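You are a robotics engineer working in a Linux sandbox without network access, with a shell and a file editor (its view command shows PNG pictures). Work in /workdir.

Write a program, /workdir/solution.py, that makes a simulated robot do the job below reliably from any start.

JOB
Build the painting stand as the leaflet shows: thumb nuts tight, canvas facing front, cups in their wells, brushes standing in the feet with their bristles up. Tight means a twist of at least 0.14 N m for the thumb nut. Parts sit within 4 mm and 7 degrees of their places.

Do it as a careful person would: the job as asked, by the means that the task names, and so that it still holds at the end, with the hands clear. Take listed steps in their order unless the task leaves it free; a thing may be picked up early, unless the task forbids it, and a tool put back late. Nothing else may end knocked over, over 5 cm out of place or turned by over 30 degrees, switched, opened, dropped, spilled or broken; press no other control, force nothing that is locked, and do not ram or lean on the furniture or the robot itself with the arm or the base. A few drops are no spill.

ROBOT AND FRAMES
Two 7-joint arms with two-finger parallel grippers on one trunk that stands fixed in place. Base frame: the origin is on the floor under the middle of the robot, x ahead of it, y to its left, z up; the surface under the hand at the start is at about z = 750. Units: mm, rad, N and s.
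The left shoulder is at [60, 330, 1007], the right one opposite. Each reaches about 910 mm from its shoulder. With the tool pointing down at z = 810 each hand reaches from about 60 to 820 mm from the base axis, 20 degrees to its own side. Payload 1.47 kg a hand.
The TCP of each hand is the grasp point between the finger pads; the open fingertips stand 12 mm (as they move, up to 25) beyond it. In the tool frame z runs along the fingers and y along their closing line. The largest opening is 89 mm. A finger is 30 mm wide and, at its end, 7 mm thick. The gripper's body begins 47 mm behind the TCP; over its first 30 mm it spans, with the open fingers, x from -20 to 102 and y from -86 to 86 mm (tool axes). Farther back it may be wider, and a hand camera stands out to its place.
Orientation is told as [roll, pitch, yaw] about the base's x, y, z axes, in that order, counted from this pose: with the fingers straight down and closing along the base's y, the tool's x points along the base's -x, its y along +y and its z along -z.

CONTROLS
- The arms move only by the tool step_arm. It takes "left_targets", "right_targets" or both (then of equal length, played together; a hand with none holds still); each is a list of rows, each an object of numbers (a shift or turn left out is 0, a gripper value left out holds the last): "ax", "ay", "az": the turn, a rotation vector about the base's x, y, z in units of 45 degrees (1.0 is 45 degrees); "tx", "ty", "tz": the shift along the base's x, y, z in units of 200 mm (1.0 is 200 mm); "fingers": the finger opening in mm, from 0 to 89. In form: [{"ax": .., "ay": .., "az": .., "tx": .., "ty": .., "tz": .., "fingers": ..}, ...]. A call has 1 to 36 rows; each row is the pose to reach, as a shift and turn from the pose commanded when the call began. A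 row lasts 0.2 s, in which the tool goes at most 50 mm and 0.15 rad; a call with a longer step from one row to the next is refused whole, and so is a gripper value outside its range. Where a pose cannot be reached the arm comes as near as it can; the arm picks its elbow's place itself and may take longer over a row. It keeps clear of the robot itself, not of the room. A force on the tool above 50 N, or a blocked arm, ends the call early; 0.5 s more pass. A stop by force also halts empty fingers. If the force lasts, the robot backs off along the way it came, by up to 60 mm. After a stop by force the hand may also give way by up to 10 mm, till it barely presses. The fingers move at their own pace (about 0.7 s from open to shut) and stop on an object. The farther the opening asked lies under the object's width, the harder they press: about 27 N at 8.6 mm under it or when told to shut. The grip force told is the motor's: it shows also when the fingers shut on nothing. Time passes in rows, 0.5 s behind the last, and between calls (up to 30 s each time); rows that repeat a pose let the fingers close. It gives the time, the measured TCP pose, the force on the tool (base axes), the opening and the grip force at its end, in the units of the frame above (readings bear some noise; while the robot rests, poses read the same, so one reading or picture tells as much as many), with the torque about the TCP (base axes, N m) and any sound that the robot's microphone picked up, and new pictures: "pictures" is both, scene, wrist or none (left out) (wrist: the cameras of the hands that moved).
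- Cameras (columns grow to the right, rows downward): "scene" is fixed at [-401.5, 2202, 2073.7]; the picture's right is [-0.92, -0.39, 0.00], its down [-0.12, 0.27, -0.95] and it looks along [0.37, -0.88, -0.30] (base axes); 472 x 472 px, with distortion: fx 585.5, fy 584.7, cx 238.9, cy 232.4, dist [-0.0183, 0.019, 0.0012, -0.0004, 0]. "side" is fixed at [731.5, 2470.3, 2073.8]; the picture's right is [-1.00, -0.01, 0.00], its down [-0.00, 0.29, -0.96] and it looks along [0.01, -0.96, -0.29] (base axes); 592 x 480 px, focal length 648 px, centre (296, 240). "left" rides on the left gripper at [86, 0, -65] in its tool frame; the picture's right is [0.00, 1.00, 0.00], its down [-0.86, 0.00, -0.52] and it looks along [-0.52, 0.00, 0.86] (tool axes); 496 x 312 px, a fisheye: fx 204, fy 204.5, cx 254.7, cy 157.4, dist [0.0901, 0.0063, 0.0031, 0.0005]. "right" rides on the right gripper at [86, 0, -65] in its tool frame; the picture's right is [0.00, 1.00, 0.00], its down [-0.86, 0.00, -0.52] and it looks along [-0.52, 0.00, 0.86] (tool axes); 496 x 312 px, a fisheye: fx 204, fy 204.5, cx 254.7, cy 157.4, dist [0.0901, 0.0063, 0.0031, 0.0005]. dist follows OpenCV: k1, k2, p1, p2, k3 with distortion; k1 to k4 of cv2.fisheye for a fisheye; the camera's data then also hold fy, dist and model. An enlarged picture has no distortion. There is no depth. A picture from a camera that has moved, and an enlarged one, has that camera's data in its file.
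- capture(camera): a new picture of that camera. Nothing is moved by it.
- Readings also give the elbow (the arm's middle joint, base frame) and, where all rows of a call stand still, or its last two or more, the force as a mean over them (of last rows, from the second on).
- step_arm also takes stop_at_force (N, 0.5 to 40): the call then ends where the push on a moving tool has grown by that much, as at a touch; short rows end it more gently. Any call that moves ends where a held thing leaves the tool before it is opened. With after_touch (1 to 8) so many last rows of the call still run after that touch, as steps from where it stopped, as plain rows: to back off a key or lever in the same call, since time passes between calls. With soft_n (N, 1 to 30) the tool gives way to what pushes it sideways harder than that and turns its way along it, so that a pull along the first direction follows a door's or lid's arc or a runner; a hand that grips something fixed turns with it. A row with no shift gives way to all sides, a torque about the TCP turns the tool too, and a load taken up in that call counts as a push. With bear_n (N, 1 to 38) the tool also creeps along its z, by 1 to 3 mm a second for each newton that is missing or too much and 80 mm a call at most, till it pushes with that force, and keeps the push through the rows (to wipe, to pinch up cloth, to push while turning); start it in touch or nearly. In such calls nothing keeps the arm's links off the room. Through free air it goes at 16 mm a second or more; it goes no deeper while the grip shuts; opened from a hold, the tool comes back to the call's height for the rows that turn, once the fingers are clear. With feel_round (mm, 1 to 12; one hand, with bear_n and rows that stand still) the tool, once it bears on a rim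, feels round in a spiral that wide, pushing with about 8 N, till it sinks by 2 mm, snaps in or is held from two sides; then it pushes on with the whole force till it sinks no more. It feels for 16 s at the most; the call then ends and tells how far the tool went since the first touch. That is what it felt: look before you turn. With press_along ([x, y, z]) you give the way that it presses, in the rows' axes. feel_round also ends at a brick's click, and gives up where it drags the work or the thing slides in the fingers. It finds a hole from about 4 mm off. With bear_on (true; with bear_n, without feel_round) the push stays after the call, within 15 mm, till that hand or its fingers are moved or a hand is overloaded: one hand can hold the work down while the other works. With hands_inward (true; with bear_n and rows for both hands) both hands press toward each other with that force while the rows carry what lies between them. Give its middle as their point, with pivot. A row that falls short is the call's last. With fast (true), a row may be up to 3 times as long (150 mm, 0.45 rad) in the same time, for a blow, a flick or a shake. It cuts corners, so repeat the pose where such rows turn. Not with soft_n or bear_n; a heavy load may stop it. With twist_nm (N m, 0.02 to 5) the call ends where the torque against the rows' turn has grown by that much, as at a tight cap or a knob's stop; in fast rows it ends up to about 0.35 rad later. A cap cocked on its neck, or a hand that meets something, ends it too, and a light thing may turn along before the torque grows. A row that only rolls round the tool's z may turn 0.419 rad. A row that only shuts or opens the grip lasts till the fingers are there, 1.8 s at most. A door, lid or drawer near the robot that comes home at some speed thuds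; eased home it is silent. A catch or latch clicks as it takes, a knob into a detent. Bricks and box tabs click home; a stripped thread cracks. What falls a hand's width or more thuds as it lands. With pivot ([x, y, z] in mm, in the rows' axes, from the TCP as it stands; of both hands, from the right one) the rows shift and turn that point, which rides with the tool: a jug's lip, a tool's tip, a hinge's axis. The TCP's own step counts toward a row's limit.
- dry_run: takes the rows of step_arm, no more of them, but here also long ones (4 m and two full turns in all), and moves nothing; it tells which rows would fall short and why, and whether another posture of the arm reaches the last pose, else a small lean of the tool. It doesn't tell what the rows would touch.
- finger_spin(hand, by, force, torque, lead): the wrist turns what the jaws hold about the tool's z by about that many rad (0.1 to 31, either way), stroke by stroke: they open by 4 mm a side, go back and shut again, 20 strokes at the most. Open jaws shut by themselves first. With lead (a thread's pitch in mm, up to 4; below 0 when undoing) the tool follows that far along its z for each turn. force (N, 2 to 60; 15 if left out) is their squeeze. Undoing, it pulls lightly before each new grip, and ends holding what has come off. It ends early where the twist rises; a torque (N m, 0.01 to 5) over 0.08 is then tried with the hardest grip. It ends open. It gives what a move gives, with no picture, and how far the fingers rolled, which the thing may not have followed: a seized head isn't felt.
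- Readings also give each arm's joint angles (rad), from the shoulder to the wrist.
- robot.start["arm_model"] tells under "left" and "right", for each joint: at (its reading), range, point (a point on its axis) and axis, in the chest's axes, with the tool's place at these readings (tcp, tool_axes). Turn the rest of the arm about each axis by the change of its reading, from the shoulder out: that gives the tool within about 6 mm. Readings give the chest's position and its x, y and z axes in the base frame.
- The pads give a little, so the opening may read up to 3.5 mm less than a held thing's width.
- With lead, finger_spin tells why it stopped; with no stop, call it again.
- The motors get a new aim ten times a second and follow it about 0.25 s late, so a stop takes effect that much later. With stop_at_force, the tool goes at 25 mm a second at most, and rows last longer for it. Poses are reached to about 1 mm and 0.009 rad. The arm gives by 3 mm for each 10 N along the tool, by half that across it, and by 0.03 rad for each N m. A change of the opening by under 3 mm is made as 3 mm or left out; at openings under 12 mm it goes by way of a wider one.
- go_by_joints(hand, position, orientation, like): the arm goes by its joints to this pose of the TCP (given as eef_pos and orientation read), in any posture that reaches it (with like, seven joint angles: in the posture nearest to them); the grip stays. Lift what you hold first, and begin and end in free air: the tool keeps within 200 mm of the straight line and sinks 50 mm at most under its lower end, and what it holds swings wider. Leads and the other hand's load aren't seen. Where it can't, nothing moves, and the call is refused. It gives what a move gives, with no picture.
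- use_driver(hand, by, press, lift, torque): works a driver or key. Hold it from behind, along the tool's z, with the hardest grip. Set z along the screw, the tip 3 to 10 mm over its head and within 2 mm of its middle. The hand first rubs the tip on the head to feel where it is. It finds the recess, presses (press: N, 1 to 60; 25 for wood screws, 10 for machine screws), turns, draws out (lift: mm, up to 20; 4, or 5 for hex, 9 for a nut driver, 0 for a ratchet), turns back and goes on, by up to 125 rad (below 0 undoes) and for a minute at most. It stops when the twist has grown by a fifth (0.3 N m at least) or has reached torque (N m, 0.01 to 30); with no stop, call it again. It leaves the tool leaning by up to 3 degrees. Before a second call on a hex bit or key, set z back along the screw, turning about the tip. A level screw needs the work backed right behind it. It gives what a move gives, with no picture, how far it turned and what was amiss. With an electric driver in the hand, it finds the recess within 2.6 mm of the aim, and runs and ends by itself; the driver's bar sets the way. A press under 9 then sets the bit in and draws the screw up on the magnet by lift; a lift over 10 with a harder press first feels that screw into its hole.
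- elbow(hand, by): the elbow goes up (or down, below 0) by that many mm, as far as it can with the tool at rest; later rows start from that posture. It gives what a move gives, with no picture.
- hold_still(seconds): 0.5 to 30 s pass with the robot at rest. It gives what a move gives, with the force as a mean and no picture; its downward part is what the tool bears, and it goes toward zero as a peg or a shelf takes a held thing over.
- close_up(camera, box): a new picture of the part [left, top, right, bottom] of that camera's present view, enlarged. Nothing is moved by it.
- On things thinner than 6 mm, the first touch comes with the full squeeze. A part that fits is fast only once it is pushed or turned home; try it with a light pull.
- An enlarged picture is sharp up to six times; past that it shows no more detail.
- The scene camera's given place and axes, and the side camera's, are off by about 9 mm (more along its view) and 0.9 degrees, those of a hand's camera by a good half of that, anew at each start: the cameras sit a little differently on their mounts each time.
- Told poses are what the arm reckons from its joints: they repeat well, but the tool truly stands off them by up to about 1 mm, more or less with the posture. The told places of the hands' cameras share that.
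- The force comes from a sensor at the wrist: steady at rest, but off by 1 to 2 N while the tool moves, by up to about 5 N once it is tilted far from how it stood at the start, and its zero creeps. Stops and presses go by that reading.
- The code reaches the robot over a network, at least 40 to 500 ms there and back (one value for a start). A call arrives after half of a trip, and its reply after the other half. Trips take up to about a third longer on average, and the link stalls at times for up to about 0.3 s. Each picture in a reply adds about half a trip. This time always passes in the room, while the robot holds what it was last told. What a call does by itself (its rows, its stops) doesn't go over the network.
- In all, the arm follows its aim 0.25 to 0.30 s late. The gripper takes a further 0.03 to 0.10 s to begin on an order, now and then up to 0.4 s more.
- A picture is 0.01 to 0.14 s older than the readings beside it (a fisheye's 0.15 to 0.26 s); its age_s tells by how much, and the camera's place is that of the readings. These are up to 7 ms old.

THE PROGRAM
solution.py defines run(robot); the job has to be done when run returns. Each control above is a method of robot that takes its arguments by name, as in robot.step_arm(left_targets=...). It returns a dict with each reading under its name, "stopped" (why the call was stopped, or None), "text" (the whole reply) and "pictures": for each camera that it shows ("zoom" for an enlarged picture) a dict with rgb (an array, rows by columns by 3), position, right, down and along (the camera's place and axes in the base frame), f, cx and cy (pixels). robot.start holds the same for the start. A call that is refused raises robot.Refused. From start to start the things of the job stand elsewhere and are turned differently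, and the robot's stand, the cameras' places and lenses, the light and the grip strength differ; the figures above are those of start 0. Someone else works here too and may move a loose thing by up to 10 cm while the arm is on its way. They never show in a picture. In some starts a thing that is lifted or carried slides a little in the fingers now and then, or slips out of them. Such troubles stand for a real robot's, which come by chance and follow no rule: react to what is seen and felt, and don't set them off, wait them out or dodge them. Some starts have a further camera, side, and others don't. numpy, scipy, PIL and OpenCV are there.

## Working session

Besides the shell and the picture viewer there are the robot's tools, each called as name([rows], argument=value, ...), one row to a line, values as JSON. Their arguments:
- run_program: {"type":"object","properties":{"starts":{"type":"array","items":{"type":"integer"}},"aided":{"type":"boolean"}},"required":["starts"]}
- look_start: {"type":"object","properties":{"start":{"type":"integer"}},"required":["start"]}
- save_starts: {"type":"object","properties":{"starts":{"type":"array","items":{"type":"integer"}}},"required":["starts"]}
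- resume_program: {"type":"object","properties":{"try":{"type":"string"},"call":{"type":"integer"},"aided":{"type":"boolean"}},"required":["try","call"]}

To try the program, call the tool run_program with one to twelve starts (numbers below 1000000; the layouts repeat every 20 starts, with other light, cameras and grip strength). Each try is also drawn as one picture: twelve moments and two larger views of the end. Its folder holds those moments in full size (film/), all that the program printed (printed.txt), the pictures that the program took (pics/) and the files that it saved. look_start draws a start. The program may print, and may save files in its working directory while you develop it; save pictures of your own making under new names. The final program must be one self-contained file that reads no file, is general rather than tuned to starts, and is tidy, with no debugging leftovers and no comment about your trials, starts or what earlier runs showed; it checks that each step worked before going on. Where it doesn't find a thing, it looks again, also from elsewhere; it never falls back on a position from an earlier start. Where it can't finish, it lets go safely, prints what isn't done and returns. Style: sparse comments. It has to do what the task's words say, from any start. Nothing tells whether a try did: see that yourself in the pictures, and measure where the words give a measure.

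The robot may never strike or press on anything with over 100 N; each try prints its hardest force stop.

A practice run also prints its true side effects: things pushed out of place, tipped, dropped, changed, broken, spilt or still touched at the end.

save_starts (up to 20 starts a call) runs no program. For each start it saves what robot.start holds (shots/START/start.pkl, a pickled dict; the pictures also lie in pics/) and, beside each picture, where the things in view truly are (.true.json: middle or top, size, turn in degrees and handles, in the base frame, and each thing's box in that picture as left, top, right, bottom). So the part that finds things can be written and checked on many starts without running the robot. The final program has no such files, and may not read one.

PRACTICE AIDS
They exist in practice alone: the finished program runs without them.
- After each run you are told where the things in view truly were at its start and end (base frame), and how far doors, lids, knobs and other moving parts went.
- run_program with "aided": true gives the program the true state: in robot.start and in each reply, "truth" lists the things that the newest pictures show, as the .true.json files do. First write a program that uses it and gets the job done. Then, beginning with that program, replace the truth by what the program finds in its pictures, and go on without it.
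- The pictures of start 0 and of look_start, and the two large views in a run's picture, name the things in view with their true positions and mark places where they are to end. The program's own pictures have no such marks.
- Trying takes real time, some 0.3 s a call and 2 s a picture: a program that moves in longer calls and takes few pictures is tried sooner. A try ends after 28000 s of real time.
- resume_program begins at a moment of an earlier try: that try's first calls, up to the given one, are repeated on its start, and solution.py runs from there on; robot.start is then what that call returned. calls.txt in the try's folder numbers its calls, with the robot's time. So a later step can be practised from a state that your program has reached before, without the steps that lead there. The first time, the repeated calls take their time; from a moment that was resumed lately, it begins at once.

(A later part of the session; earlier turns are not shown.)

```bash
cd /workdir; cat src/35_find.py src/36_hunt.py
```

```text
# ---------------------------------------------------------------- finding parts in pictures

CELL = 2.0
SURE, LIKELY, FAINT = 0.8, 0.55, 0.42
FLAT, LOOSE = (6, 6, 0.1, 1e-4, 1e-4, 0.1), (12, 12, 4, 0.1, 0.1, 0.1)


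def up_to(axis):
    """A turn that brings this axis of a part to the top."""
    return spin(np.pi * X) if axis[2] < -0.9 else spin(unit(cross(axis, Z)) * angle(axis, Z))


class Chart:
    """The views of one station laid flat on a level plane: colours, and how the edges run."""

    def __init__(self, views, level, low, high):
        self.station, self.level, self.low = views[0].station, level, np.asarray(low, float)
        x, y = np.meshgrid(*[np.arange(a, b, CELL) for a, b in zip(low, high)], indexing='ij')
        self.points = points = np.c_[x.ravel(), y.ravel(), np.full(x.size, level)]
        layers, depth = np.zeros(x.shape + (5,), np.float32), np.zeros(x.shape)
        for view in views:
            uv = view.project(points)
            blur = 0.4 * CELL * view.f[0] / (self.station.T[2, 3] - level)
            rgb = cv2.remap(cv2.GaussianBlur(view.rgb.astype(np.float32), (0, 0), blur),
                            uv.reshape(*x.shape, 2).astype(np.float32), None, cv2.INTER_LINEAR)
            log = np.log(rgb + 30)
            log = 2 * log - log.mean(2, keepdims=True)
            gx, gy = cv2.Sobel(log, -1, 0, 1) / 4, cv2.Sobel(log, -1, 1, 0) / 4
            xx, yy, xy = (gx * gx).mean(2), (gy * gy).mean(2), (gx * gy).mean(2)
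            inside = cv2.distanceTransform(view.inside(uv).reshape(x.shape).astype(np.uint8), cv2.DIST_C, 3)
            better = inside > np.maximum(depth, 1)
            layers[better] = np.dstack([rgb, np.dstack([xx - yy, 2 * xy]) / (xx + yy + 0.15 ** 2)[..., None]])[better]
            depth[better] = inside[better]
        self.rgb, self.edges, self.shown = layers[..., :3], cv2.GaussianBlur(layers[..., 3:], (0, 0), 0.7), depth > 3

    def colour(self, paint, rest=Z):
        """How like the paint each cell looks. Steel looks darker than the ground if it stands, brighter if it lies."""
        if paint == 'linen':
            return sky_blue(self.rgb, self.station.eye.tint)
        like = likeness(self.rgb, paint, self.station.eye.tint)
        if paint == 'steel':
            grey = self.rgb.mean(2) + 5
            darker = np.log(cv2.medianBlur(grey.clip(0, 255).astype(np.uint8), 25) / grey + 1e-3)
            like = like * np.clip(darker / (0.2 if rest[2] else -0.2), 0, 1)
        return like

    def suggest(self, kind, rest, ground, most=5):
        """Rough poses at which the part, lying with that axis up, would match, each with its merit."""
        R = up_to(rest)
        corners = apply(R, kind.solid.corners())
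        top, length = corners[:, 2].max(), norm(corners[:, :2]).max()
        P, tangent, out, weight, sort = kind.seen_from(3000 * rest + 1e-3, 6000)
        P, tangent = (apply(R, v) @ (1, 1j, 0) for v in (P, tangent))
        normal = 1j * tangent * np.sign((apply(R, out) @ (1, -1j, 0) * 1j * tangent).real)
        weight = weight * np.where(sort == 0, 1, 0.4)
        weight, painted = weight / weight.sum(), (sort == 0) / max((sort == 0).sum(), 1)
        eye = self.station.T[:3, 3]
        z = 0.7 * kind.perch - corners[:, 2].min()
        scale = (eye[2] - self.level) / (eye[2] - self.level + 14 - z - top)
        half = int(scale * (length + 6) / CELL) + 1
        layers = np.dstack([self.edges, self.colour(kind.paint, rest)]).astype(np.float32)
        layers = cv2.copyMakeBorder(layers, half, half, half, half, cv2.BORDER_CONSTANT)
        upright = kind.round and abs(rest[2]) > 0.9
        yaws = np.linspace(0, np.pi, 1 if upright else int(np.pi * length / 6) + 3, endpoint=False)
        best, best_yaw = np.full(self.rgb.shape[:2], -9.0), np.zeros(self.rgb.shape[:2])
        for yaw in yaws:
            spun = np.exp(1j * yaw)
            cells = [(scale * (P + d * normal) * spun / CELL).round() for d in (0, -3, 4)]
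            rows, columns = (int(max(np.abs(f(c)).max() for c in cells)) for f in (np.real, np.imag))
            pattern = np.zeros((2 * rows + 1, 2 * columns + 1, 3), np.float32)
            double = (normal * spun) ** 2 * weight
            for cell, layer, amount in ((0, 0, double.real), (0, 1, double.imag), (1, 2, 0.4 * painted),
                                        (2, 2, (1.5 if kind.paint == 'linen' else -0.2) * painted)):
                np.add.at(pattern[..., layer], (cells[cell].real.astype(int) + rows, cells[cell].imag.astype(int) + columns), amount)
            merit = cv2.matchTemplate(layers[half - rows:len(layers) - half + rows, half - columns:layers.shape[1] - half + columns],
                                      pattern, cv2.TM_CCORR)
            best_yaw[merit > best] = yaw
            best = np.maximum(best, merit)
        peaks = np.argwhere(best >= cv2.dilate(best, np.ones((13, 13))))
        found = []
        for i, j in peaks[np.argsort(-best[tuple(peaks.T)])[:most]]:
            xy = eye[:2] + (self.low + CELL * np.array([i, j]) - eye[:2]) / scale
            found.append((best[i, j], pose(np.r_[xy, ground(xy) + z], turn(best_yaw[i, j] * Z)) @ R))
        return found


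@functools.cache
def lookalikes(kind):
    """The turns that leave a part's rough outline as it is but not the part itself."""
    size, found = kind.high - kind.low, []
    for R in sorted(Rotation.create_group('O').as_matrix().round(), key=lambda R: -np.trace(R)):
        T = pose(kind.heart) @ pose(R=R) @ pose(-kind.heart)
        if (np.abs(np.log(np.abs(R) @ size / size)) < 0.4).all() and not any(
                np.allclose(T, F @ S, atol=1e-6) for F in found for S in kind.turns):
            found.append(T)
    return found


def showing(views, kind, T):
    corners = apply(T, np.r_[kind.solid.corners(), [np.zeros(3)]])
    return [view for view in views if view.inside(view.project(corners), -20).any()]


def painting(T, views, blind):
    """How much of the canvas's front is blue, and how much brighter its upper half, the sky, is; None if unseen."""
    grid = np.array([(-8, y, z) for y in range(-66, 67, 12) for z in range(-42, 43, 12)])
    points, colours, heights = apply(T, grid), [np.zeros((0, 3))], []
    for view in views:
        eye, uv = view.station.T[:3, 3], view.project(points)
        seen = view.inside(uv) & ~(blind + view.station.blind).hides(points, eye)
        if seen.any() and unit(eye - T[:3, 3]) @ T[:3, 0] < -0.15:
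            colours.append(view.sample(uv[seen][None])[0])
            heights += list(grid[seen, 2])
    rgb, upper = np.concatenate(colours), np.array(heights) > 0
    if min(upper.sum(), (~upper).sum()) < 8:
        return None
    return sky_blue(rgb, views[0].station.eye.tint).mean(), np.log((rgb[upper].mean() + 5) / (rgb[~upper].mean() + 5))


def colours_at(points, views, blind):
    """The colours at some groups of points, from each view that shows a group's first point."""
    found = [np.zeros((0, points.shape[1], 3))]
    for view in views:
        uv = view.project(points.reshape(-1, 3)).reshape(len(points), -1, 2)
        seen = view.inside(uv[:, 0]) & ~(blind + view.station.blind).hides(points[:, 0], view.station.T[:3, 3])
        if seen.any():
            found.append(view.sample(uv[seen]))
    return np.concatenate(found)


def filling(kind, T, views, blind):
    """How well the colours inside the part's outline suit it."""
    like = np.concatenate([likeness(colours_at(apply(T, kind.core)[:, None], [view], blind), kind.paint, view.station.eye.tint)
                           for view in views] + [np.zeros((0, 1))])
    return np.minimum(3 * like, 1).sum() / max(len(like), 1)


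def shine(T, views, blind):
    """How much of a cup's rim stands out as a bright line."""
    ring = [[(r * np.cos(t), r * np.sin(t), 14.2) for r in (14.7, 14.2, 15.2, 12.5, 17)] for t in np.arange(0, 360, 10) * DEG]
    grey = colours_at(apply(T, ring), views, blind + KIT['cup'].opaque.at(T)).mean(2) + 10
    return np.clip(np.log(grey[:, :3].max(1) / grey[:, 3:].min(1)) / 0.2, 0, 1) @ (grey[:, :3].max(1) > 1.03 * grey[:, 3:].max(1)) / (len(grey) + 5)


def gleam(T, views, blind):
    """How much of a lying cup's wall shows bright, even stripes that stop at its ends."""
    marks = [np.zeros(3)]
    for view in views:
        eye = apply(inv(T), view.station.T[:3, 3])
        stripes = [[(15 * np.cos(t), 15 * np.sin(t), z) for z in (0, -10, -5, 5, 10, -17.5, 17.5)]
                   for t in np.arctan2(eye[1], eye[0]) + np.linspace(-0.6, 0.6, 9)]
        rgb = colours_at(apply(T, stripes), [view], blind)
        wall, ends = np.split(np.log(rgb.mean(2) + 10), [5], 1)
        marks.append(np.clip((wall.min(1) - ends.max(1)) / 0.15, 0, 1) * np.clip(2 - np.ptp(wall, axis=1) / 0.1, 0, 1)
                     * likeness(rgb[:, 0], 'steel', view.station.eye.tint, 1.5))
    return np.concatenate(marks).mean()


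def settled(kind, T, views, blind, reach, sway=None, sigma=LOOSE):
    body, views = Body(kind, T, sigma), showing(views, kind, T)
    body.traces = fit([body], views, blind + kind.props_at(T), reach, sway) if views else []
    if kind.name == 'canvas':
        blue, sky = painting(body.T, views, blind) or (0.12, 0.02 * body.T[2, 2])
        body.score *= min(0.6 + 2 * blue, 1.15)
        body.worth += body.count * min(blue, 0.3) * (2 + np.sign(sky))
    elif kind.name != 'cup':
        body.credit(min(filling(kind, body.T, views, blind) - 0.8, 0))
    elif body.T[2, 2] > 0.7:
        body.credit(0.5 * (shine(body.T, views, blind) - 0.6))
    elif body.T[2, 2] < -0.7:
        body.credit(0.5 * (0.2 - shine(body.T @ spin(np.pi * X), views, blind)) - 0.1)
    else:
        body.credit(0.6 * (gleam(body.T, views, blind) - 0.4))
    return body


def askew(kind, T):
    """Twists to the ways in which a part seen at T might lie instead: higher, lower, leaning on something, or toppled."""
    way, size, shifts = kind.way(T), kind.high - kind.low, [6 * Z, 12 * Z]
    if size.max() > 60:
        shifts += [13 * way, 0.8 * size.min() * T[:3, size.argmin()]]
        leans = [22 * way, 45 * way, 13 * cross(Z, way)]
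    else:
        leans = [lean * turn(a * DEG * Z) @ way for a in (0, 45, 90, 135) for lean in (26, 85)[:len(kind.rests)]]
    return [side * twist for twist in [np.r_[shift, 0, 0, 0] for shift in shifts]
            + [np.r_[0, 0, 0, lean * DEG] for lean in leans] for side in (1, -1)]


def laid_flat(kind, T, level):
    """The nearest pose in which the part rests squarely at that level."""
    axis = np.argmax(np.abs(T[2, :3]))
    up = T[:3, axis] * np.sign(T[2, axis])
    flat = nudged(T, np.r_[0, 0, 0, unit(cross(up, Z)) * angle(up, Z)])
    return raised(flat, level - apply(flat, kind.solid.corners())[:, 2].min())


def is_sure(body):
    return body.score > SURE and body.lead > 0.05 * body.count


def merit_of(body):
    return body.worth + 0.05 * body.count * body.flat


class Finder:
    """Works out from some views, near or far ones, how a loose part lies among the other things."""

    def __init__(self, rig, views, others, near):
        self.views, self.ground, self.near = views, rig.ground, near
        self.blind, self.bed = rig.hiding + others, rig.bed + others

    def settle(self, kind, T, reach, flat=False):
        """The fit that begins at T, marked down as far as the part would float or sink into something."""
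        sway = (0.8, 0.003) if self.near else (0.6, 0.0015) if flat else (0.4, 0.0007)
        body = settled(kind, T, self.views, self.blind, reach, sway, FLAT if flat else LOOSE)
        gap = kind.solid.at(body.T).gap(self.bed)
        body.credit(-0.025 * max(gap - kind.perch - 6, (0 if self.near else -3) - gap, 0))
        body.flat = flat
        return body

    def grounded(self, body):
        """The body lying flat on the board, the table or its props, if the views allow that."""
        kind = body.shape
        lowest = apply(body.T, kind.solid.corners())[:, 2].min()
        level = max(self.ground(point) for point in apply(body.T, 0.8 * kind.core))
        flats = [self.settle(kind, laid_flat(kind, body.T, level + perch), 4, True)
                 for perch in {0, kind.perch} if abs(level + perch - lowest) < 14 and body.score > 0.35]
        flat = max(flats, key=merit_of, default=body)
        return flat if flat.score > body.score - 0.06 else body

    def among_lookalikes(self, body):
        """The best of the body and its lookalikes. Its lead tells by how much it beats the next."""
        turns = lookalikes(body.shape)[1:] if body.score > 0.2 else []
        body.worth += 0.01 * body.count
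        rivals = sorted([body] + [self.settle(body.shape, body.T @ F, 5) for F in turns], key=merit_of, reverse=True)
        best, *rest = sorted([self.grounded(rival) for rival in rivals[:3]], key=merit_of, reverse=True)
        best.lead = merit_of(best) - merit_of(rest[0]) if rest else np.inf
        return best

    def best_pose(self, kind, T, thorough):
        """The pose near T that the views bear out best."""
        plain = rival = self.settle(kind, T, 9)
        best = self.among_lookalikes(plain)
        for twist in askew(kind, T) if thorough and best.score < 0.9 else ():
            if rival.score < 0.9:
                rival = max(rival, self.settle(kind, nudged(T, twist), 8), key=merit_of)
        return best if rival is plain else max(best, self.among_lookalikes(rival), key=merit_of)


def overlap(kind, T, others):
    """Whether the part would take up room that one of the others has."""
    return kind.solid.grown(-2).at(T).gap(Boxes.join(o.solid.at(at) for o, at in others), 1) < -1


def chart_of(sight, rig):
    """The chart of one station's views, lined up on the base beam where that shows."""
    beam, station = Body(rig.beam.kind, rig.beam.T, (0.01, 0.01, 0.01, 1e-5, 1e-5, 1e-5)), sight[0].station
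    fit([beam], showing(sight, beam.shape, beam.T), rig.blind(rig.beam), 6, (1.0, 0.004))
    dev.log('registered', station.sway * dev.K, beam.score, beam.count, level=1)
    if beam.score > 0.7:
        station.told = station.T @ inv(station.eye.mount)
    station.sway, below = np.zeros(6), station.T[:2, 3]
    return Chart(sight, rig.middle[2] + 10, below - (250, 230), below + (330, 230))


def recognise(kinds, sights, rig):
    """Looks for parts of these kinds in the views of some stations: as they come in the kit, then lying on any face,
    then fallen anyhow. Gives the bodies found beyond doubt and, after them, the doubtful ones, the best first."""
    views, charts = sum(sights, []), [chart_of(sight, rig) for sight in sights if sight]
    taken = [(p.kind, p.T) for p in rig.parts]
    wanted, found, doubtful, hints = list(kinds), [], [], {kind: [] for kind in kinds}
    for effort in range(3):
        for kind in dict.fromkeys(wanted):
            others = Boxes.join(k.opaque.at(at) for k, at in taken)
            if effort < 2:
                hints[kind] += [hint for rest in (kind.rests[:1], kind.rests[1:])[effort] for chart in charts
                                for hint in chart.suggest(kind, rest, rig.ground)]
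                poses = [T for _, T in sorted(hints[kind], key=lambda hint: -hint[0])]
            else:
                poses = hunt(kind, charts, rig.hiding + rig.props + others, rig.middle)
            seen = []
            for T in poses:
                if kind not in wanted or len(seen) > 3 + wanted.count(kind):
                    break
                if overlap(kind, T, taken) and effort < 2 or any(
                        norm(T[:3, 3] - S[:3, 3]) < 12 and abs(T[2, :3] @ S[2, :3]) > 0.9 for S in seen):
                    continue
                seen.append(T)
                if effort == 1 and not kind.perch:
                    T = raised(T, rig.middle[2] - BOARD / 2 - rig.ground(T[:3, 3]))
                body = Finder(rig, views, others, False).best_pose(kind, T, effort == 1 or effort == 2 and len(seen) < 3)
                dev.log('   try', kind.name, effort, T[:3, 3].round(), body.T[:3, 3].round(), body.T[2, :3], body.score, body.count, body.lead, level=1)
                odd = kind.paint == 'steel' and abs(body.T[2, 2]) < 0.5 or kind.name == 'block' and not body.flat
                if body.count < 50 or overlap(kind, body.T, taken):
                    continue
                if body.score > SURE + 0.1 * odd:
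                    wanted.remove(kind)
                    found.append(body)
                    taken.append((kind, body.T))
                else:
                    doubtful.append(body)
    return found + sorted(doubtful, key=lambda b: 0.15 * (abs(b.T[2, :3] @ b.shape.rests[0]) < 0.5) - b.score)


# ---------------------------------------------------------------- parts that lie in any odd way

BLURS = (3.0, 1.5, 0.5)


@functools.cache
def hull_of(kind):
    """A part's rough edges: points, the normals of the two faces at each, and the length that each stands for."""
    a, b, c = kind.high - np.abs(kind.heart) * Z
    outline = ([(a * np.cos(t), a * np.sin(t)) for t in np.arange(0, 360, 45) * DEG] if kind.round
               else [(-a, -b), (a, -b), (a, b), (-a, b)])
    table = np.array(Shape(kind.paint, max(a, b, c) / 6).prism(outline, 2, -c, c).rows)
    return table[:, :3] + kind.heart, table[:, 6:9], table[:, 9:12], table[:, 14] ** 2 / (table[:, 14] ** 2).sum()


class Clues:
    """The edges and colours in a chart that the known things don't account for."""

    def __init__(self, chart, kind, known, middle):
        self.kind, self.eye, self.points, size = kind, chart.station.T[:3, 3], chart.points, chart.shown.shape
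        board, ahead = middle[2], chart.points[:, 0].reshape(size) - self.eye[0]
        on_table = self.eye[0] + ahead * (self.eye[2] - board + BOARD) / (self.eye[2] - chart.level) > middle[0] - TABLE_X + 8
        top, face = (known + chart.station.blind).first_hits(self.eye + 1.2 * (chart.points - self.eye), self.eye)
        self.top = top.reshape(size)
        seams = cv2.morphologyEx(face.reshape(size), cv2.MORPH_GRADIENT, np.ones((3, 3))) > 0
        bare = (cv2.dilate((seams | (self.top > board + 1)).astype(np.uint8), np.ones((5, 5))) == 0) & chart.shown & on_table
        paint = chart.colour(kind.paint)
        if kind.paint in ('steel', 'linen'):
            log, on_board = np.log(chart.rgb + 10), self.top > board - 4
            usual = [np.median(log[zone], 0) if zone.any() else 0 for zone in (bare & on_board, bare & ~on_board)]
            change = log - np.where(on_board[..., None], *usual)
            brighter = np.clip(change.mean(2) / 0.2 - 0.75, 0, 1) * likeness(chart.rgb, kind.paint, chart.station.eye.tint)
            paint = np.max([paint, brighter, np.clip(np.abs(change).max(2) / 0.3 - 1.5, 0, kind.paint == 'linen')], 0)
        edges = chart.edges * (~seams & chart.shown & on_table)[..., None]
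        self.odds = (paint * bare * 3 + norm(edges)).ravel() ** 2
        self.layers = {}
        for blur in BLURS:
            wide = cv2.GaussianBlur(edges, (0, 0), blur) * np.hypot(1, 0.7 * blur) @ (1, 1j)
            self.layers[blur] = wide.ravel(), cv2.GaussianBlur((paint - 0.3) * bare, (0, 0), blur).ravel()
        (x, y), deep = (self.eye[:2] - chart.low) / CELL, (self.eye[2] - chart.level) / CELL
        self.lens = np.array([(deep, 0, -x), (0, deep, -y), (0, 0, -1)]) @ pose(-self.eye)[:3]

    def cell(self, spots):
        rows, columns = self.top.shape
        return np.clip(spots.real + 0.5, 0, rows - 1).astype(int) * columns + np.clip(spots.imag + 0.5, 0, columns - 1).astype(int)

    def merits(self, poses, blur):
        """How well the part's outline would suit the clues at each of the poses."""
        points, first, second, lengths = hull_of(self.kind)
        eyes = ((self.eye - poses[:, :3, 3])[:, None] @ poses[:, :3, :3])[:, 0]
        facing, other = (eyes @ n.T > (points * n).sum(1) for n in (first, second))
        k, j = np.nonzero(facing != other)
        lenses = (self.lens @ poses).astype(np.float32)
        ends = [(lenses @ np.c_[p, np.ones(len(p))].T.astype(np.float32))[k, :, j].T
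                for p in (points, points + unit(cross(first, second)))]
        spots, ahead = ((u + 1j * v) / np.maximum(w, 30) for u, v, w in ends)
        step = np.abs(ahead - spots) + 1e-6
        out = (ahead - spots) / step * np.where(facing[k, j], -1j, 1j)
        edges, paint = self.layers[blur]
        at = self.cell(spots)
        suits = ((edges[at] * np.conj(out * out)).real - 0.15 + 0.6 * paint[self.cell(spots - 1.2 * out)]
                 - 0.3 * np.maximum(paint[self.cell(spots + (2 + blur) * out)], 0))
        seen = self.eye[2] - ends[0][2] > self.top.ravel()[at] - 4
        return np.bincount(k, suits * seen * lengths[j] * np.minimum(step * CELL, 1), len(poses))


def strewn(clue, known, count, random):
    """Random poses at which the part would cover one of the clues and lie on the known things."""
    points, low = hull_of(clue.kind)[0], clue.points[0]
    heights = known.first_hits(clue.points - 60 * Z, low + 1e5 * Z)[0].reshape(clue.top.shape)
    faces = Rotation.create_group('O').as_matrix()
    area = 1 / (np.abs(faces[:, 2]) @ clue.kind.high)
    leans = random.normal(size=(count, 3)) * (1, 1, 0) * random.choice((0, 0.15, 0.4, 0.9), (count, 1))
    R = ((Rotation.from_rotvec(random.uniform(-np.pi, np.pi, (count, 1)) * Z) * Rotation.from_rotvec(leans)).as_matrix()
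         @ faces[random.choice(24, count, p=area / area.sum())])
    rays = clue.points[random.choice(len(clue.odds), count, p=clue.odds / clue.odds.sum())] - clue.eye
    hull = points[::2] @ R.transpose(0, 2, 1)
    pins = hull[np.arange(count), random.integers(hull.shape[1], size=count)]
    perched, place = random.random(count) < 0.75, rays + clue.eye - pins
    for _ in range(3):
        under = heights.ravel()[clue.cell((place[:, None] + hull - low) @ (1, 1j, 0) / CELL)]
        z = (np.where(perched[:, None], under, np.median(under, 1, keepdims=True)) - hull[..., 2]).max(1)
        place = clue.eye + rays * ((z + pins[:, 2] - clue.eye[2]) / rays[:, 2])[:, None] - pins
    return np.concatenate([np.concatenate([R, place[..., None]], 2), np.tile(np.eye(4)[3:], (count, 1, 1))], 1)


def fittest(kind, poses, merits, count, apart):
    """The best poses that lie apart from each other."""
    shapes = np.c_[poses[:, :3, 3], ((poses[:, :3, :3] * kind.high ** 2) @ poses[:, :3, :3].transpose(0, 2, 1)).reshape(-1, 9) / (2 * norm(kind.high))]
    left, kept = np.argsort(-merits)[:20 * count], []
    while len(left) and len(kept) < count:
        kept.append(left[0])
        left = left[norm(shapes[left] - shapes[left[0]]) > apart]
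    return poses[kept]


def hunt(kind, charts, known, middle):
    """Rough poses, the best first, at which the part might lie, however it has fallen."""
    random, clues = np.random.default_rng(len(charts)), [Clues(chart, kind, known, middle) for chart in charts]

    def merits(poses, blur):
        return np.concatenate([sum(clue.merits(some, blur) for clue in clues) for some in np.array_split(poses, len(poses) // 2000 + 1)])

    poses = np.concatenate([strewn(clue, known, 12000, random) for clue in clues])
    levers = np.maximum(np.sqrt(norm(kind.high) ** 2 - kind.high ** 2), 12)
    for blur, count in zip(BLURS, (150, 60, 24)):
        poses = fittest(kind, poses, merits(poses, blur), count, 5 * blur + 4)
        for _ in range(14):
            twists = random.normal(size=(len(poses), 24, 6)) * blur * random.lognormal(-0.2, 0.8, (len(poses), 24, 6))
            twists[:, 0] = 0
            tries = np.repeat(poses, 24, 0)
            tries[:, :3, :3] = tries[:, :3, :3] @ Rotation.from_rotvec(twists.reshape(-1, 6)[:, 3:] / levers).as_matrix()
            tries[:, :3, 3] += twists.reshape(-1, 6)[:, :3]
            poses = tries[24 * np.arange(len(poses)) + merits(tries, blur).reshape(-1, 24).argmax(1)]
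    poses = fittest(kind, poses, merits(poses, BLURS[-1]), 6, 10)
    dev.log('hunt', kind.name, *[f'{T[:3, 3].round()} {m:.2f}' for T, m in zip(poses, merits(poses, BLURS[-1]))], level=1)
    return poses
```

```bash
cd /workdir; cat src/40_kin.py src/45_arm.py
```

```text
# ---------------------------------------------------------------- arms

TOOL_DOWN = np.diag([-1.0, 1.0, -1.0])
CAMERA = pose((86.4, 0, -64.5), turn(-31.1 * DEG * Y) @ np.c_[Y, -X, Z])
OPEN = 89.0


def tip_of(width):
    """How far the fingertips stand beyond the TCP; they swing on links of 55 mm."""
    return 12 + np.sqrt(55 ** 2 - (width / 2 - 9) ** 2) - 42


def finger_boxes(width, sweep=0.0):
    """The fingers at that opening, with all that they sweep as they open farther by so much."""
    tip, pad, w = tip_of(np.clip(18, width, width + sweep)), width / 2, (width + sweep) / 2
    spans = [((-15.5, 15.5), (pad, w + 7.5), (tip - 10, tip)), ((-15.5, 15.5), (pad, w + 14), (tip - 39, tip - 9)),
             ((-15.5, 15.5), (min(w + 1, 30), w + 22), (tip - 68, tip - 39)), ((-9, 9), (w + 10, w + 43), (tip - 100, tip - 54))]
    return Boxes.spans(*[(x, (side * y[0], side * y[1]), z) for x, y, z in spans for side in (-1, 1)])


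PALM = (Boxes.spans(((-27, 27), (-52, 52), (-90, -46)), ((-37, 37), (-50, 56), (-175, -90)),
                    ((-57, -30), (-17, 17), (-118, -81)))
        + Boxes([(0, 0, -15)], [(13, 13, 13)]).at(CAMERA) + Boxes([(58, 0, -106)], [(34, 6, 6)], [turn(-32 * DEG * Y)]))


def hand_boxes(width, sweep=0.0):
    return finger_boxes(width, sweep) + PALM


def blind_boxes(width):
    """What the hand hides from its own camera."""
    return finger_boxes(width).grown(0.5) + PALM[[0]]


def placed(boxes, poses):
    """The boxes at each of many poses."""
    R = poses[:, :3, :3]
    return Boxes(boxes.centre @ R.transpose(0, 2, 1) + poses[:, None, :3, 3], np.tile(boxes.half, (len(poses), 1)),
                 (R[:, None] @ boxes.axes).reshape(-1, 3, 3))


def gaps_at(boxes, poses, obstacles, limit=30.0):
    """Per pose and box, the distance to the obstacles."""
    return np.concatenate([placed(boxes, poses[i:i + 100]).gaps(obstacles, limit) for i in range(0, len(poses), 100)]
                          + [np.zeros(0)]).reshape(len(poses), len(boxes))


class Chain:
    """Kinematics of one arm, for many postures at once."""

    RADII = np.array([65, 65, 65, 65, 72, 66, 58, 56, 56, 58, 62, 68, 56, 44, 42, 42.0])
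    EASY = np.array([0.7, -0.3, -0.3, 2.0, 0.0, 1.3, 0.0])

    def __init__(self, model, chest):
        self.at = np.array(model['at'])
        self.low, self.high = np.array(model['range']).T
        self.low[5], self.high[5], self.high[3] = max(self.low[5], -1.3), min(self.high[5], 2.6), min(self.high[3], 2.95)
        self.point = apply(chest, model['point'])
        self.axis = unit(model['axis']) @ chest[:3, :3].T
        self.home = chest @ pose(model['tcp'], np.array(model['tool_axes']).T)
        self.skew = cross(np.eye(3)[None], self.axis[:, None])

    def forward(self, q):
        d = (np.atleast_2d(q) - self.at)[..., None, None]
        turns = np.eye(3) + np.sin(d) * self.skew + (1 - np.cos(d)) * (self.skew @ self.skew)
        R, t = np.tile(np.eye(3), (len(d), 1, 1)), np.zeros((len(d), 3))
        points, axes = np.empty((2, len(d), 7, 3))
        for j in range(7):
            points[:, j], axes[:, j] = R @ self.point[j] + t, R @ self.axis[j]
            R = R @ turns[:, j]
            t = points[:, j] - R @ self.point[j]
        T = np.tile(np.eye(4), (len(d), 1, 1))
        T[:, :3, :3], T[:, :3, 3] = R @ self.home[:3, :3], R @ self.home[:3, 3] + t
        return T, points, axes

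    def spheres(self, q):
        """Tool poses, and the centres of spheres that cover the links."""
        T, p, a = self.forward(q)
        shoulder, upper, elbow, wrist = p[:, 0], p[:, 2], p[:, 3], p[:, 4]
        fore = wrist + a[:, 4] * ((elbow - wrist) * a[:, 4]).sum(1, keepdims=True)
        back = [T[:, :3, 3] - d * T[:, :3, 2] for d in (255, 220, 190)]
        return T, np.stack([shoulder + s * (upper - shoulder) for s in (0, 0.3, 0.6, 0.9)] + [elbow]
                           + [fore + s * (wrist - fore) for s in np.linspace(0, 1, 7)] + [(wrist + back[0]) / 2] + back, 1)

    def jacobian(self, q):
        T, p, a = self.forward(q)
        return T, np.concatenate([cross(a, T[:, None, :3, 3] - p) / 300, a], 2).transpose(0, 2, 1)

    def solve(self, goals, q, steps=30, ease=0.0):
        """Postures for the goals, from q on by least motion; ease also relaxes them."""
        q = np.array(q, float)
        for step in range(steps + 1):
            T, J = self.jacobian(q)
            error = np.c_[(goals[:, :3, 3] - T[:, :3, 3]) / 300,
                          Rotation.from_matrix(goals[:, :3, :3] @ T[:, :3, :3].transpose(0, 2, 1)).as_rotvec()]
            if step == steps or (not ease and norm(error).max() < 1e-3):
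                break
            drift = np.zeros_like(q)
            if ease and step < steps - 4:
                drift = np.clip(-ease * (self.strain(q + 1e-4, False) - self.strain(q, False)) / 1e-4, -0.2, 0.2)
            rest = error - (J @ drift[..., None])[..., 0]
            change = drift + (J.transpose(0, 2, 1) @ np.linalg.solve(
                J @ J.transpose(0, 2, 1) + 2e-3 * np.eye(6), rest[..., None]))[..., 0]
            q = np.clip(q + change / np.maximum(np.abs(change).max(1, keepdims=True) / 0.5, 1), self.low, self.high)
        return q, norm(error) < 4e-3

    def strain(self, q, total=True):
        room = np.minimum(q - self.low, self.high - q)
        each = 3 * np.exp(-room / 0.18) + (q - self.EASY) ** 2 * (0.06, 0.1, 0.1, 0.03, 0.04, 0.05, 0)
        return each.sum(-1) if total else each

    def postures(self, goals, near):
        """Several postures for each goal, with their costs."""
        seeds = [near] + [np.r_[arm, wrist, roll] for arm in ((0.7, -0.3, -0.3, 2.0), (0.0, 0.6, -0.9, 1.6))
                          for wrist in ((0, 1.3), (1.3, 1.0), (-1.3, 1.0), (0, -0.5)) for roll in (-1.7, 1.7)]
        q, ok = self.solve(np.repeat(goals, len(seeds), 0), np.tile(seeds, (len(goals), 1)), 32, 0.6)
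        agility = np.linalg.svd(self.jacobian(q)[1], compute_uv=False)[:, -1]
        cost = np.where(ok, self.strain(q) + np.maximum(0.3 / (agility + 0.01) - 1.2, 0), np.inf)
        return q.reshape(len(goals), -1, 7), cost.reshape(len(goals), -1)

    def follow(self, poses, q):
        """The postures that rows through these poses would lead to from each q, and whether they do."""
        path, good = [], np.ones(len(q), bool)
        for T in poses:
            q, ok = self.solve(np.broadcast_to(T, (len(q), 4, 4)), q, 8)
            good &= ok & (np.minimum(q - self.low, self.high - q).min(1) > 0.1)
            path.append(q)
        return np.stack(path, 1), good


def between(A, B, step=30.0, swing=0.13):
    """Poses from A (left out) to B."""
    twist = twist_between(A, B)
    count = int(max(np.ceil(norm(twist[:3]) / step), np.ceil(norm(twist[3:]) / swing), 1))
    return [nudged(A, twist * (k + 1) / count) for k in range(count)]


def through(poses, step=30.0):
    return [T for A, B in zip(poses, poses[1:]) for T in between(A, B, step)]


def raised(T, by):
    return pose(by * Z) @ T


class Trouble(Exception):
    """A step did not work out; the message says how."""


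class NoWay(Trouble):
    pass


def row_for(A, B, fingers=None):
    twist = twist_between(A, B)
    row = dict(zip(('tx', 'ty', 'tz', 'ax', 'ay', 'az'), np.r_[twist[:3] / 200, twist[3:] / (45 * DEG)].tolist()))
    return row if fingers is None else row | {'fingers': float(np.clip(fingers, 0, OPEN))}


class Arm:
    """One arm: its last readings, the pose that it was last told, and what it holds."""

    def __init__(self, rig, name, start):
        self.rig, self.name = rig, name
        self.side = 1 if name == 'left' else -1
        self.chain = Chain(start['arm_model'][name], pose(start['chest position'], np.array(start['chest axes']).T))
        self.eye, self.lens = Eye(), start['pictures'][name]
        self.load = self.hold = self.station = None
        self.read(start)
        self.aim = self.T.copy()

    def read(self, reply):
        def get(key):
            return np.array(reply[f'{self.name}_{key}'], float)
        self.T = pose(get('eef_pos'), Rotation.from_euler('xyz', get('orientation')).as_matrix() @ TOOL_DOWN)
        self.q, self.width = get('joint angles'), float(get('width'))
        self.force, self.torque = get('wrist_force'), get('ft_torque')
        if self.load:
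            self.load.T = self.T @ self.hold

    @property
    def other(self):
        return self.rig.arms[1 - self.rig.arms.index(self)]

    @property
    def boxes(self):
        return hand_boxes(self.width) + (self.load.kind.solid.at(self.hold) if self.load else Boxes())

    def ask(self, control, **arguments):
        robot = self.rig.robot
        try:
            return getattr(robot, control)(**arguments)
        except robot.Refused as refusal:
            raise Trouble(f'{control} was refused: {refusal}') from None

    def call(self, control, **arguments):
        reply = self.ask(control, **arguments)
        for arm in self.rig.arms:
            arm.read(reply)
        self.station = None
        return reply

    def rows(self, poses, fingers=None, **options):
        """Plays the poses; gives why that was stopped, or None."""
        poses = through([self.aim, *poses], 45)
        for first in range(0, len(poses), 36):
            piece = poses[first:first + 36]
            rows = [row_for(self.aim, T, fingers) for T in piece]
            reply = self.call('step_arm', **{f'{self.name}_targets': rows}, **options)
            if reply['stopped']:
                self.aim = self.T.copy()
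                return reply['stopped']
            self.aim = raised(piece[-1], (self.T[2, 3] - piece[-1][2, 3]) * ('bear_n' in options))
        return None

    def move(self, T, step=30.0, **options):
        return self.rows(between(self.aim, T, step), **options)

    def shift(self, T, **options):
        """A fine move to T that also makes up for much of the arm's present miss."""
        return self.move(nudged(T, np.repeat((0.5, 1), 3) * twist_between(self.T, self.aim)), **options)

    def grip(self, opening):
        self.rows([self.aim], fingers=opening)

    def rest(self, seconds=0.5):
        self.call('hold_still', seconds=seconds)

    def swing(self, q):
        T = self.chain.forward(q)[0][0]
        angles = Rotation.from_matrix(T[:3, :3] @ TOOL_DOWN).as_euler('xyz')
        try:
            reply = self.call('go_by_joints', hand=self.name, position=T[:3, 3].tolist(), orientation=angles.tolist(),
                              like=q.tolist())
        except Trouble:
            if np.abs(q - self.q).max() > 0.35:
                return self.swing((q + self.q) / 2) or self.swing(q)
            return self.move(T, 20)
        self.aim = self.T.copy() if reply['stopped'] else T
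        return reply['stopped']

    def view(self, picture):
        if self.station is None:
            self.station = Station(self.eye, camera_pose(picture), blind_boxes(self.width).at(self.T))
        return View(picture, self.station)

    def whole_view(self):
        self.rest()
        return self.view(self.ask('capture', camera=self.name)['pictures'][self.name])

    def zoom(self, middle, half):
        size = np.array(self.lens['rgb'].shape[1::-1])
        half = np.clip(half, size[0] / 12, size[1] / 2)
        middle = np.clip(middle, half, size - half)
        box = np.r_[middle - half, middle + half].round().astype(int).tolist()
        return self.view(self.ask('close_up', camera=self.name, box=box)['pictures']['zoom'])

    def close_ups(self, *groups):
        """A close-up of each group of points that is in view."""
        if self.station is None:
            self.rest()
        whole, views = View(self.lens, Station(self.eye, self.T @ CAMERA, Boxes())), []
        for points in groups:
            uv = whole.project(points)
            uv = uv[whole.inside(uv, -20)]
            if len(uv):
                views.append(self.zoom((uv.min(0) + uv.max(0)) / 2, np.ptp(uv, axis=0).max() / 2 + 4))
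        return views
```

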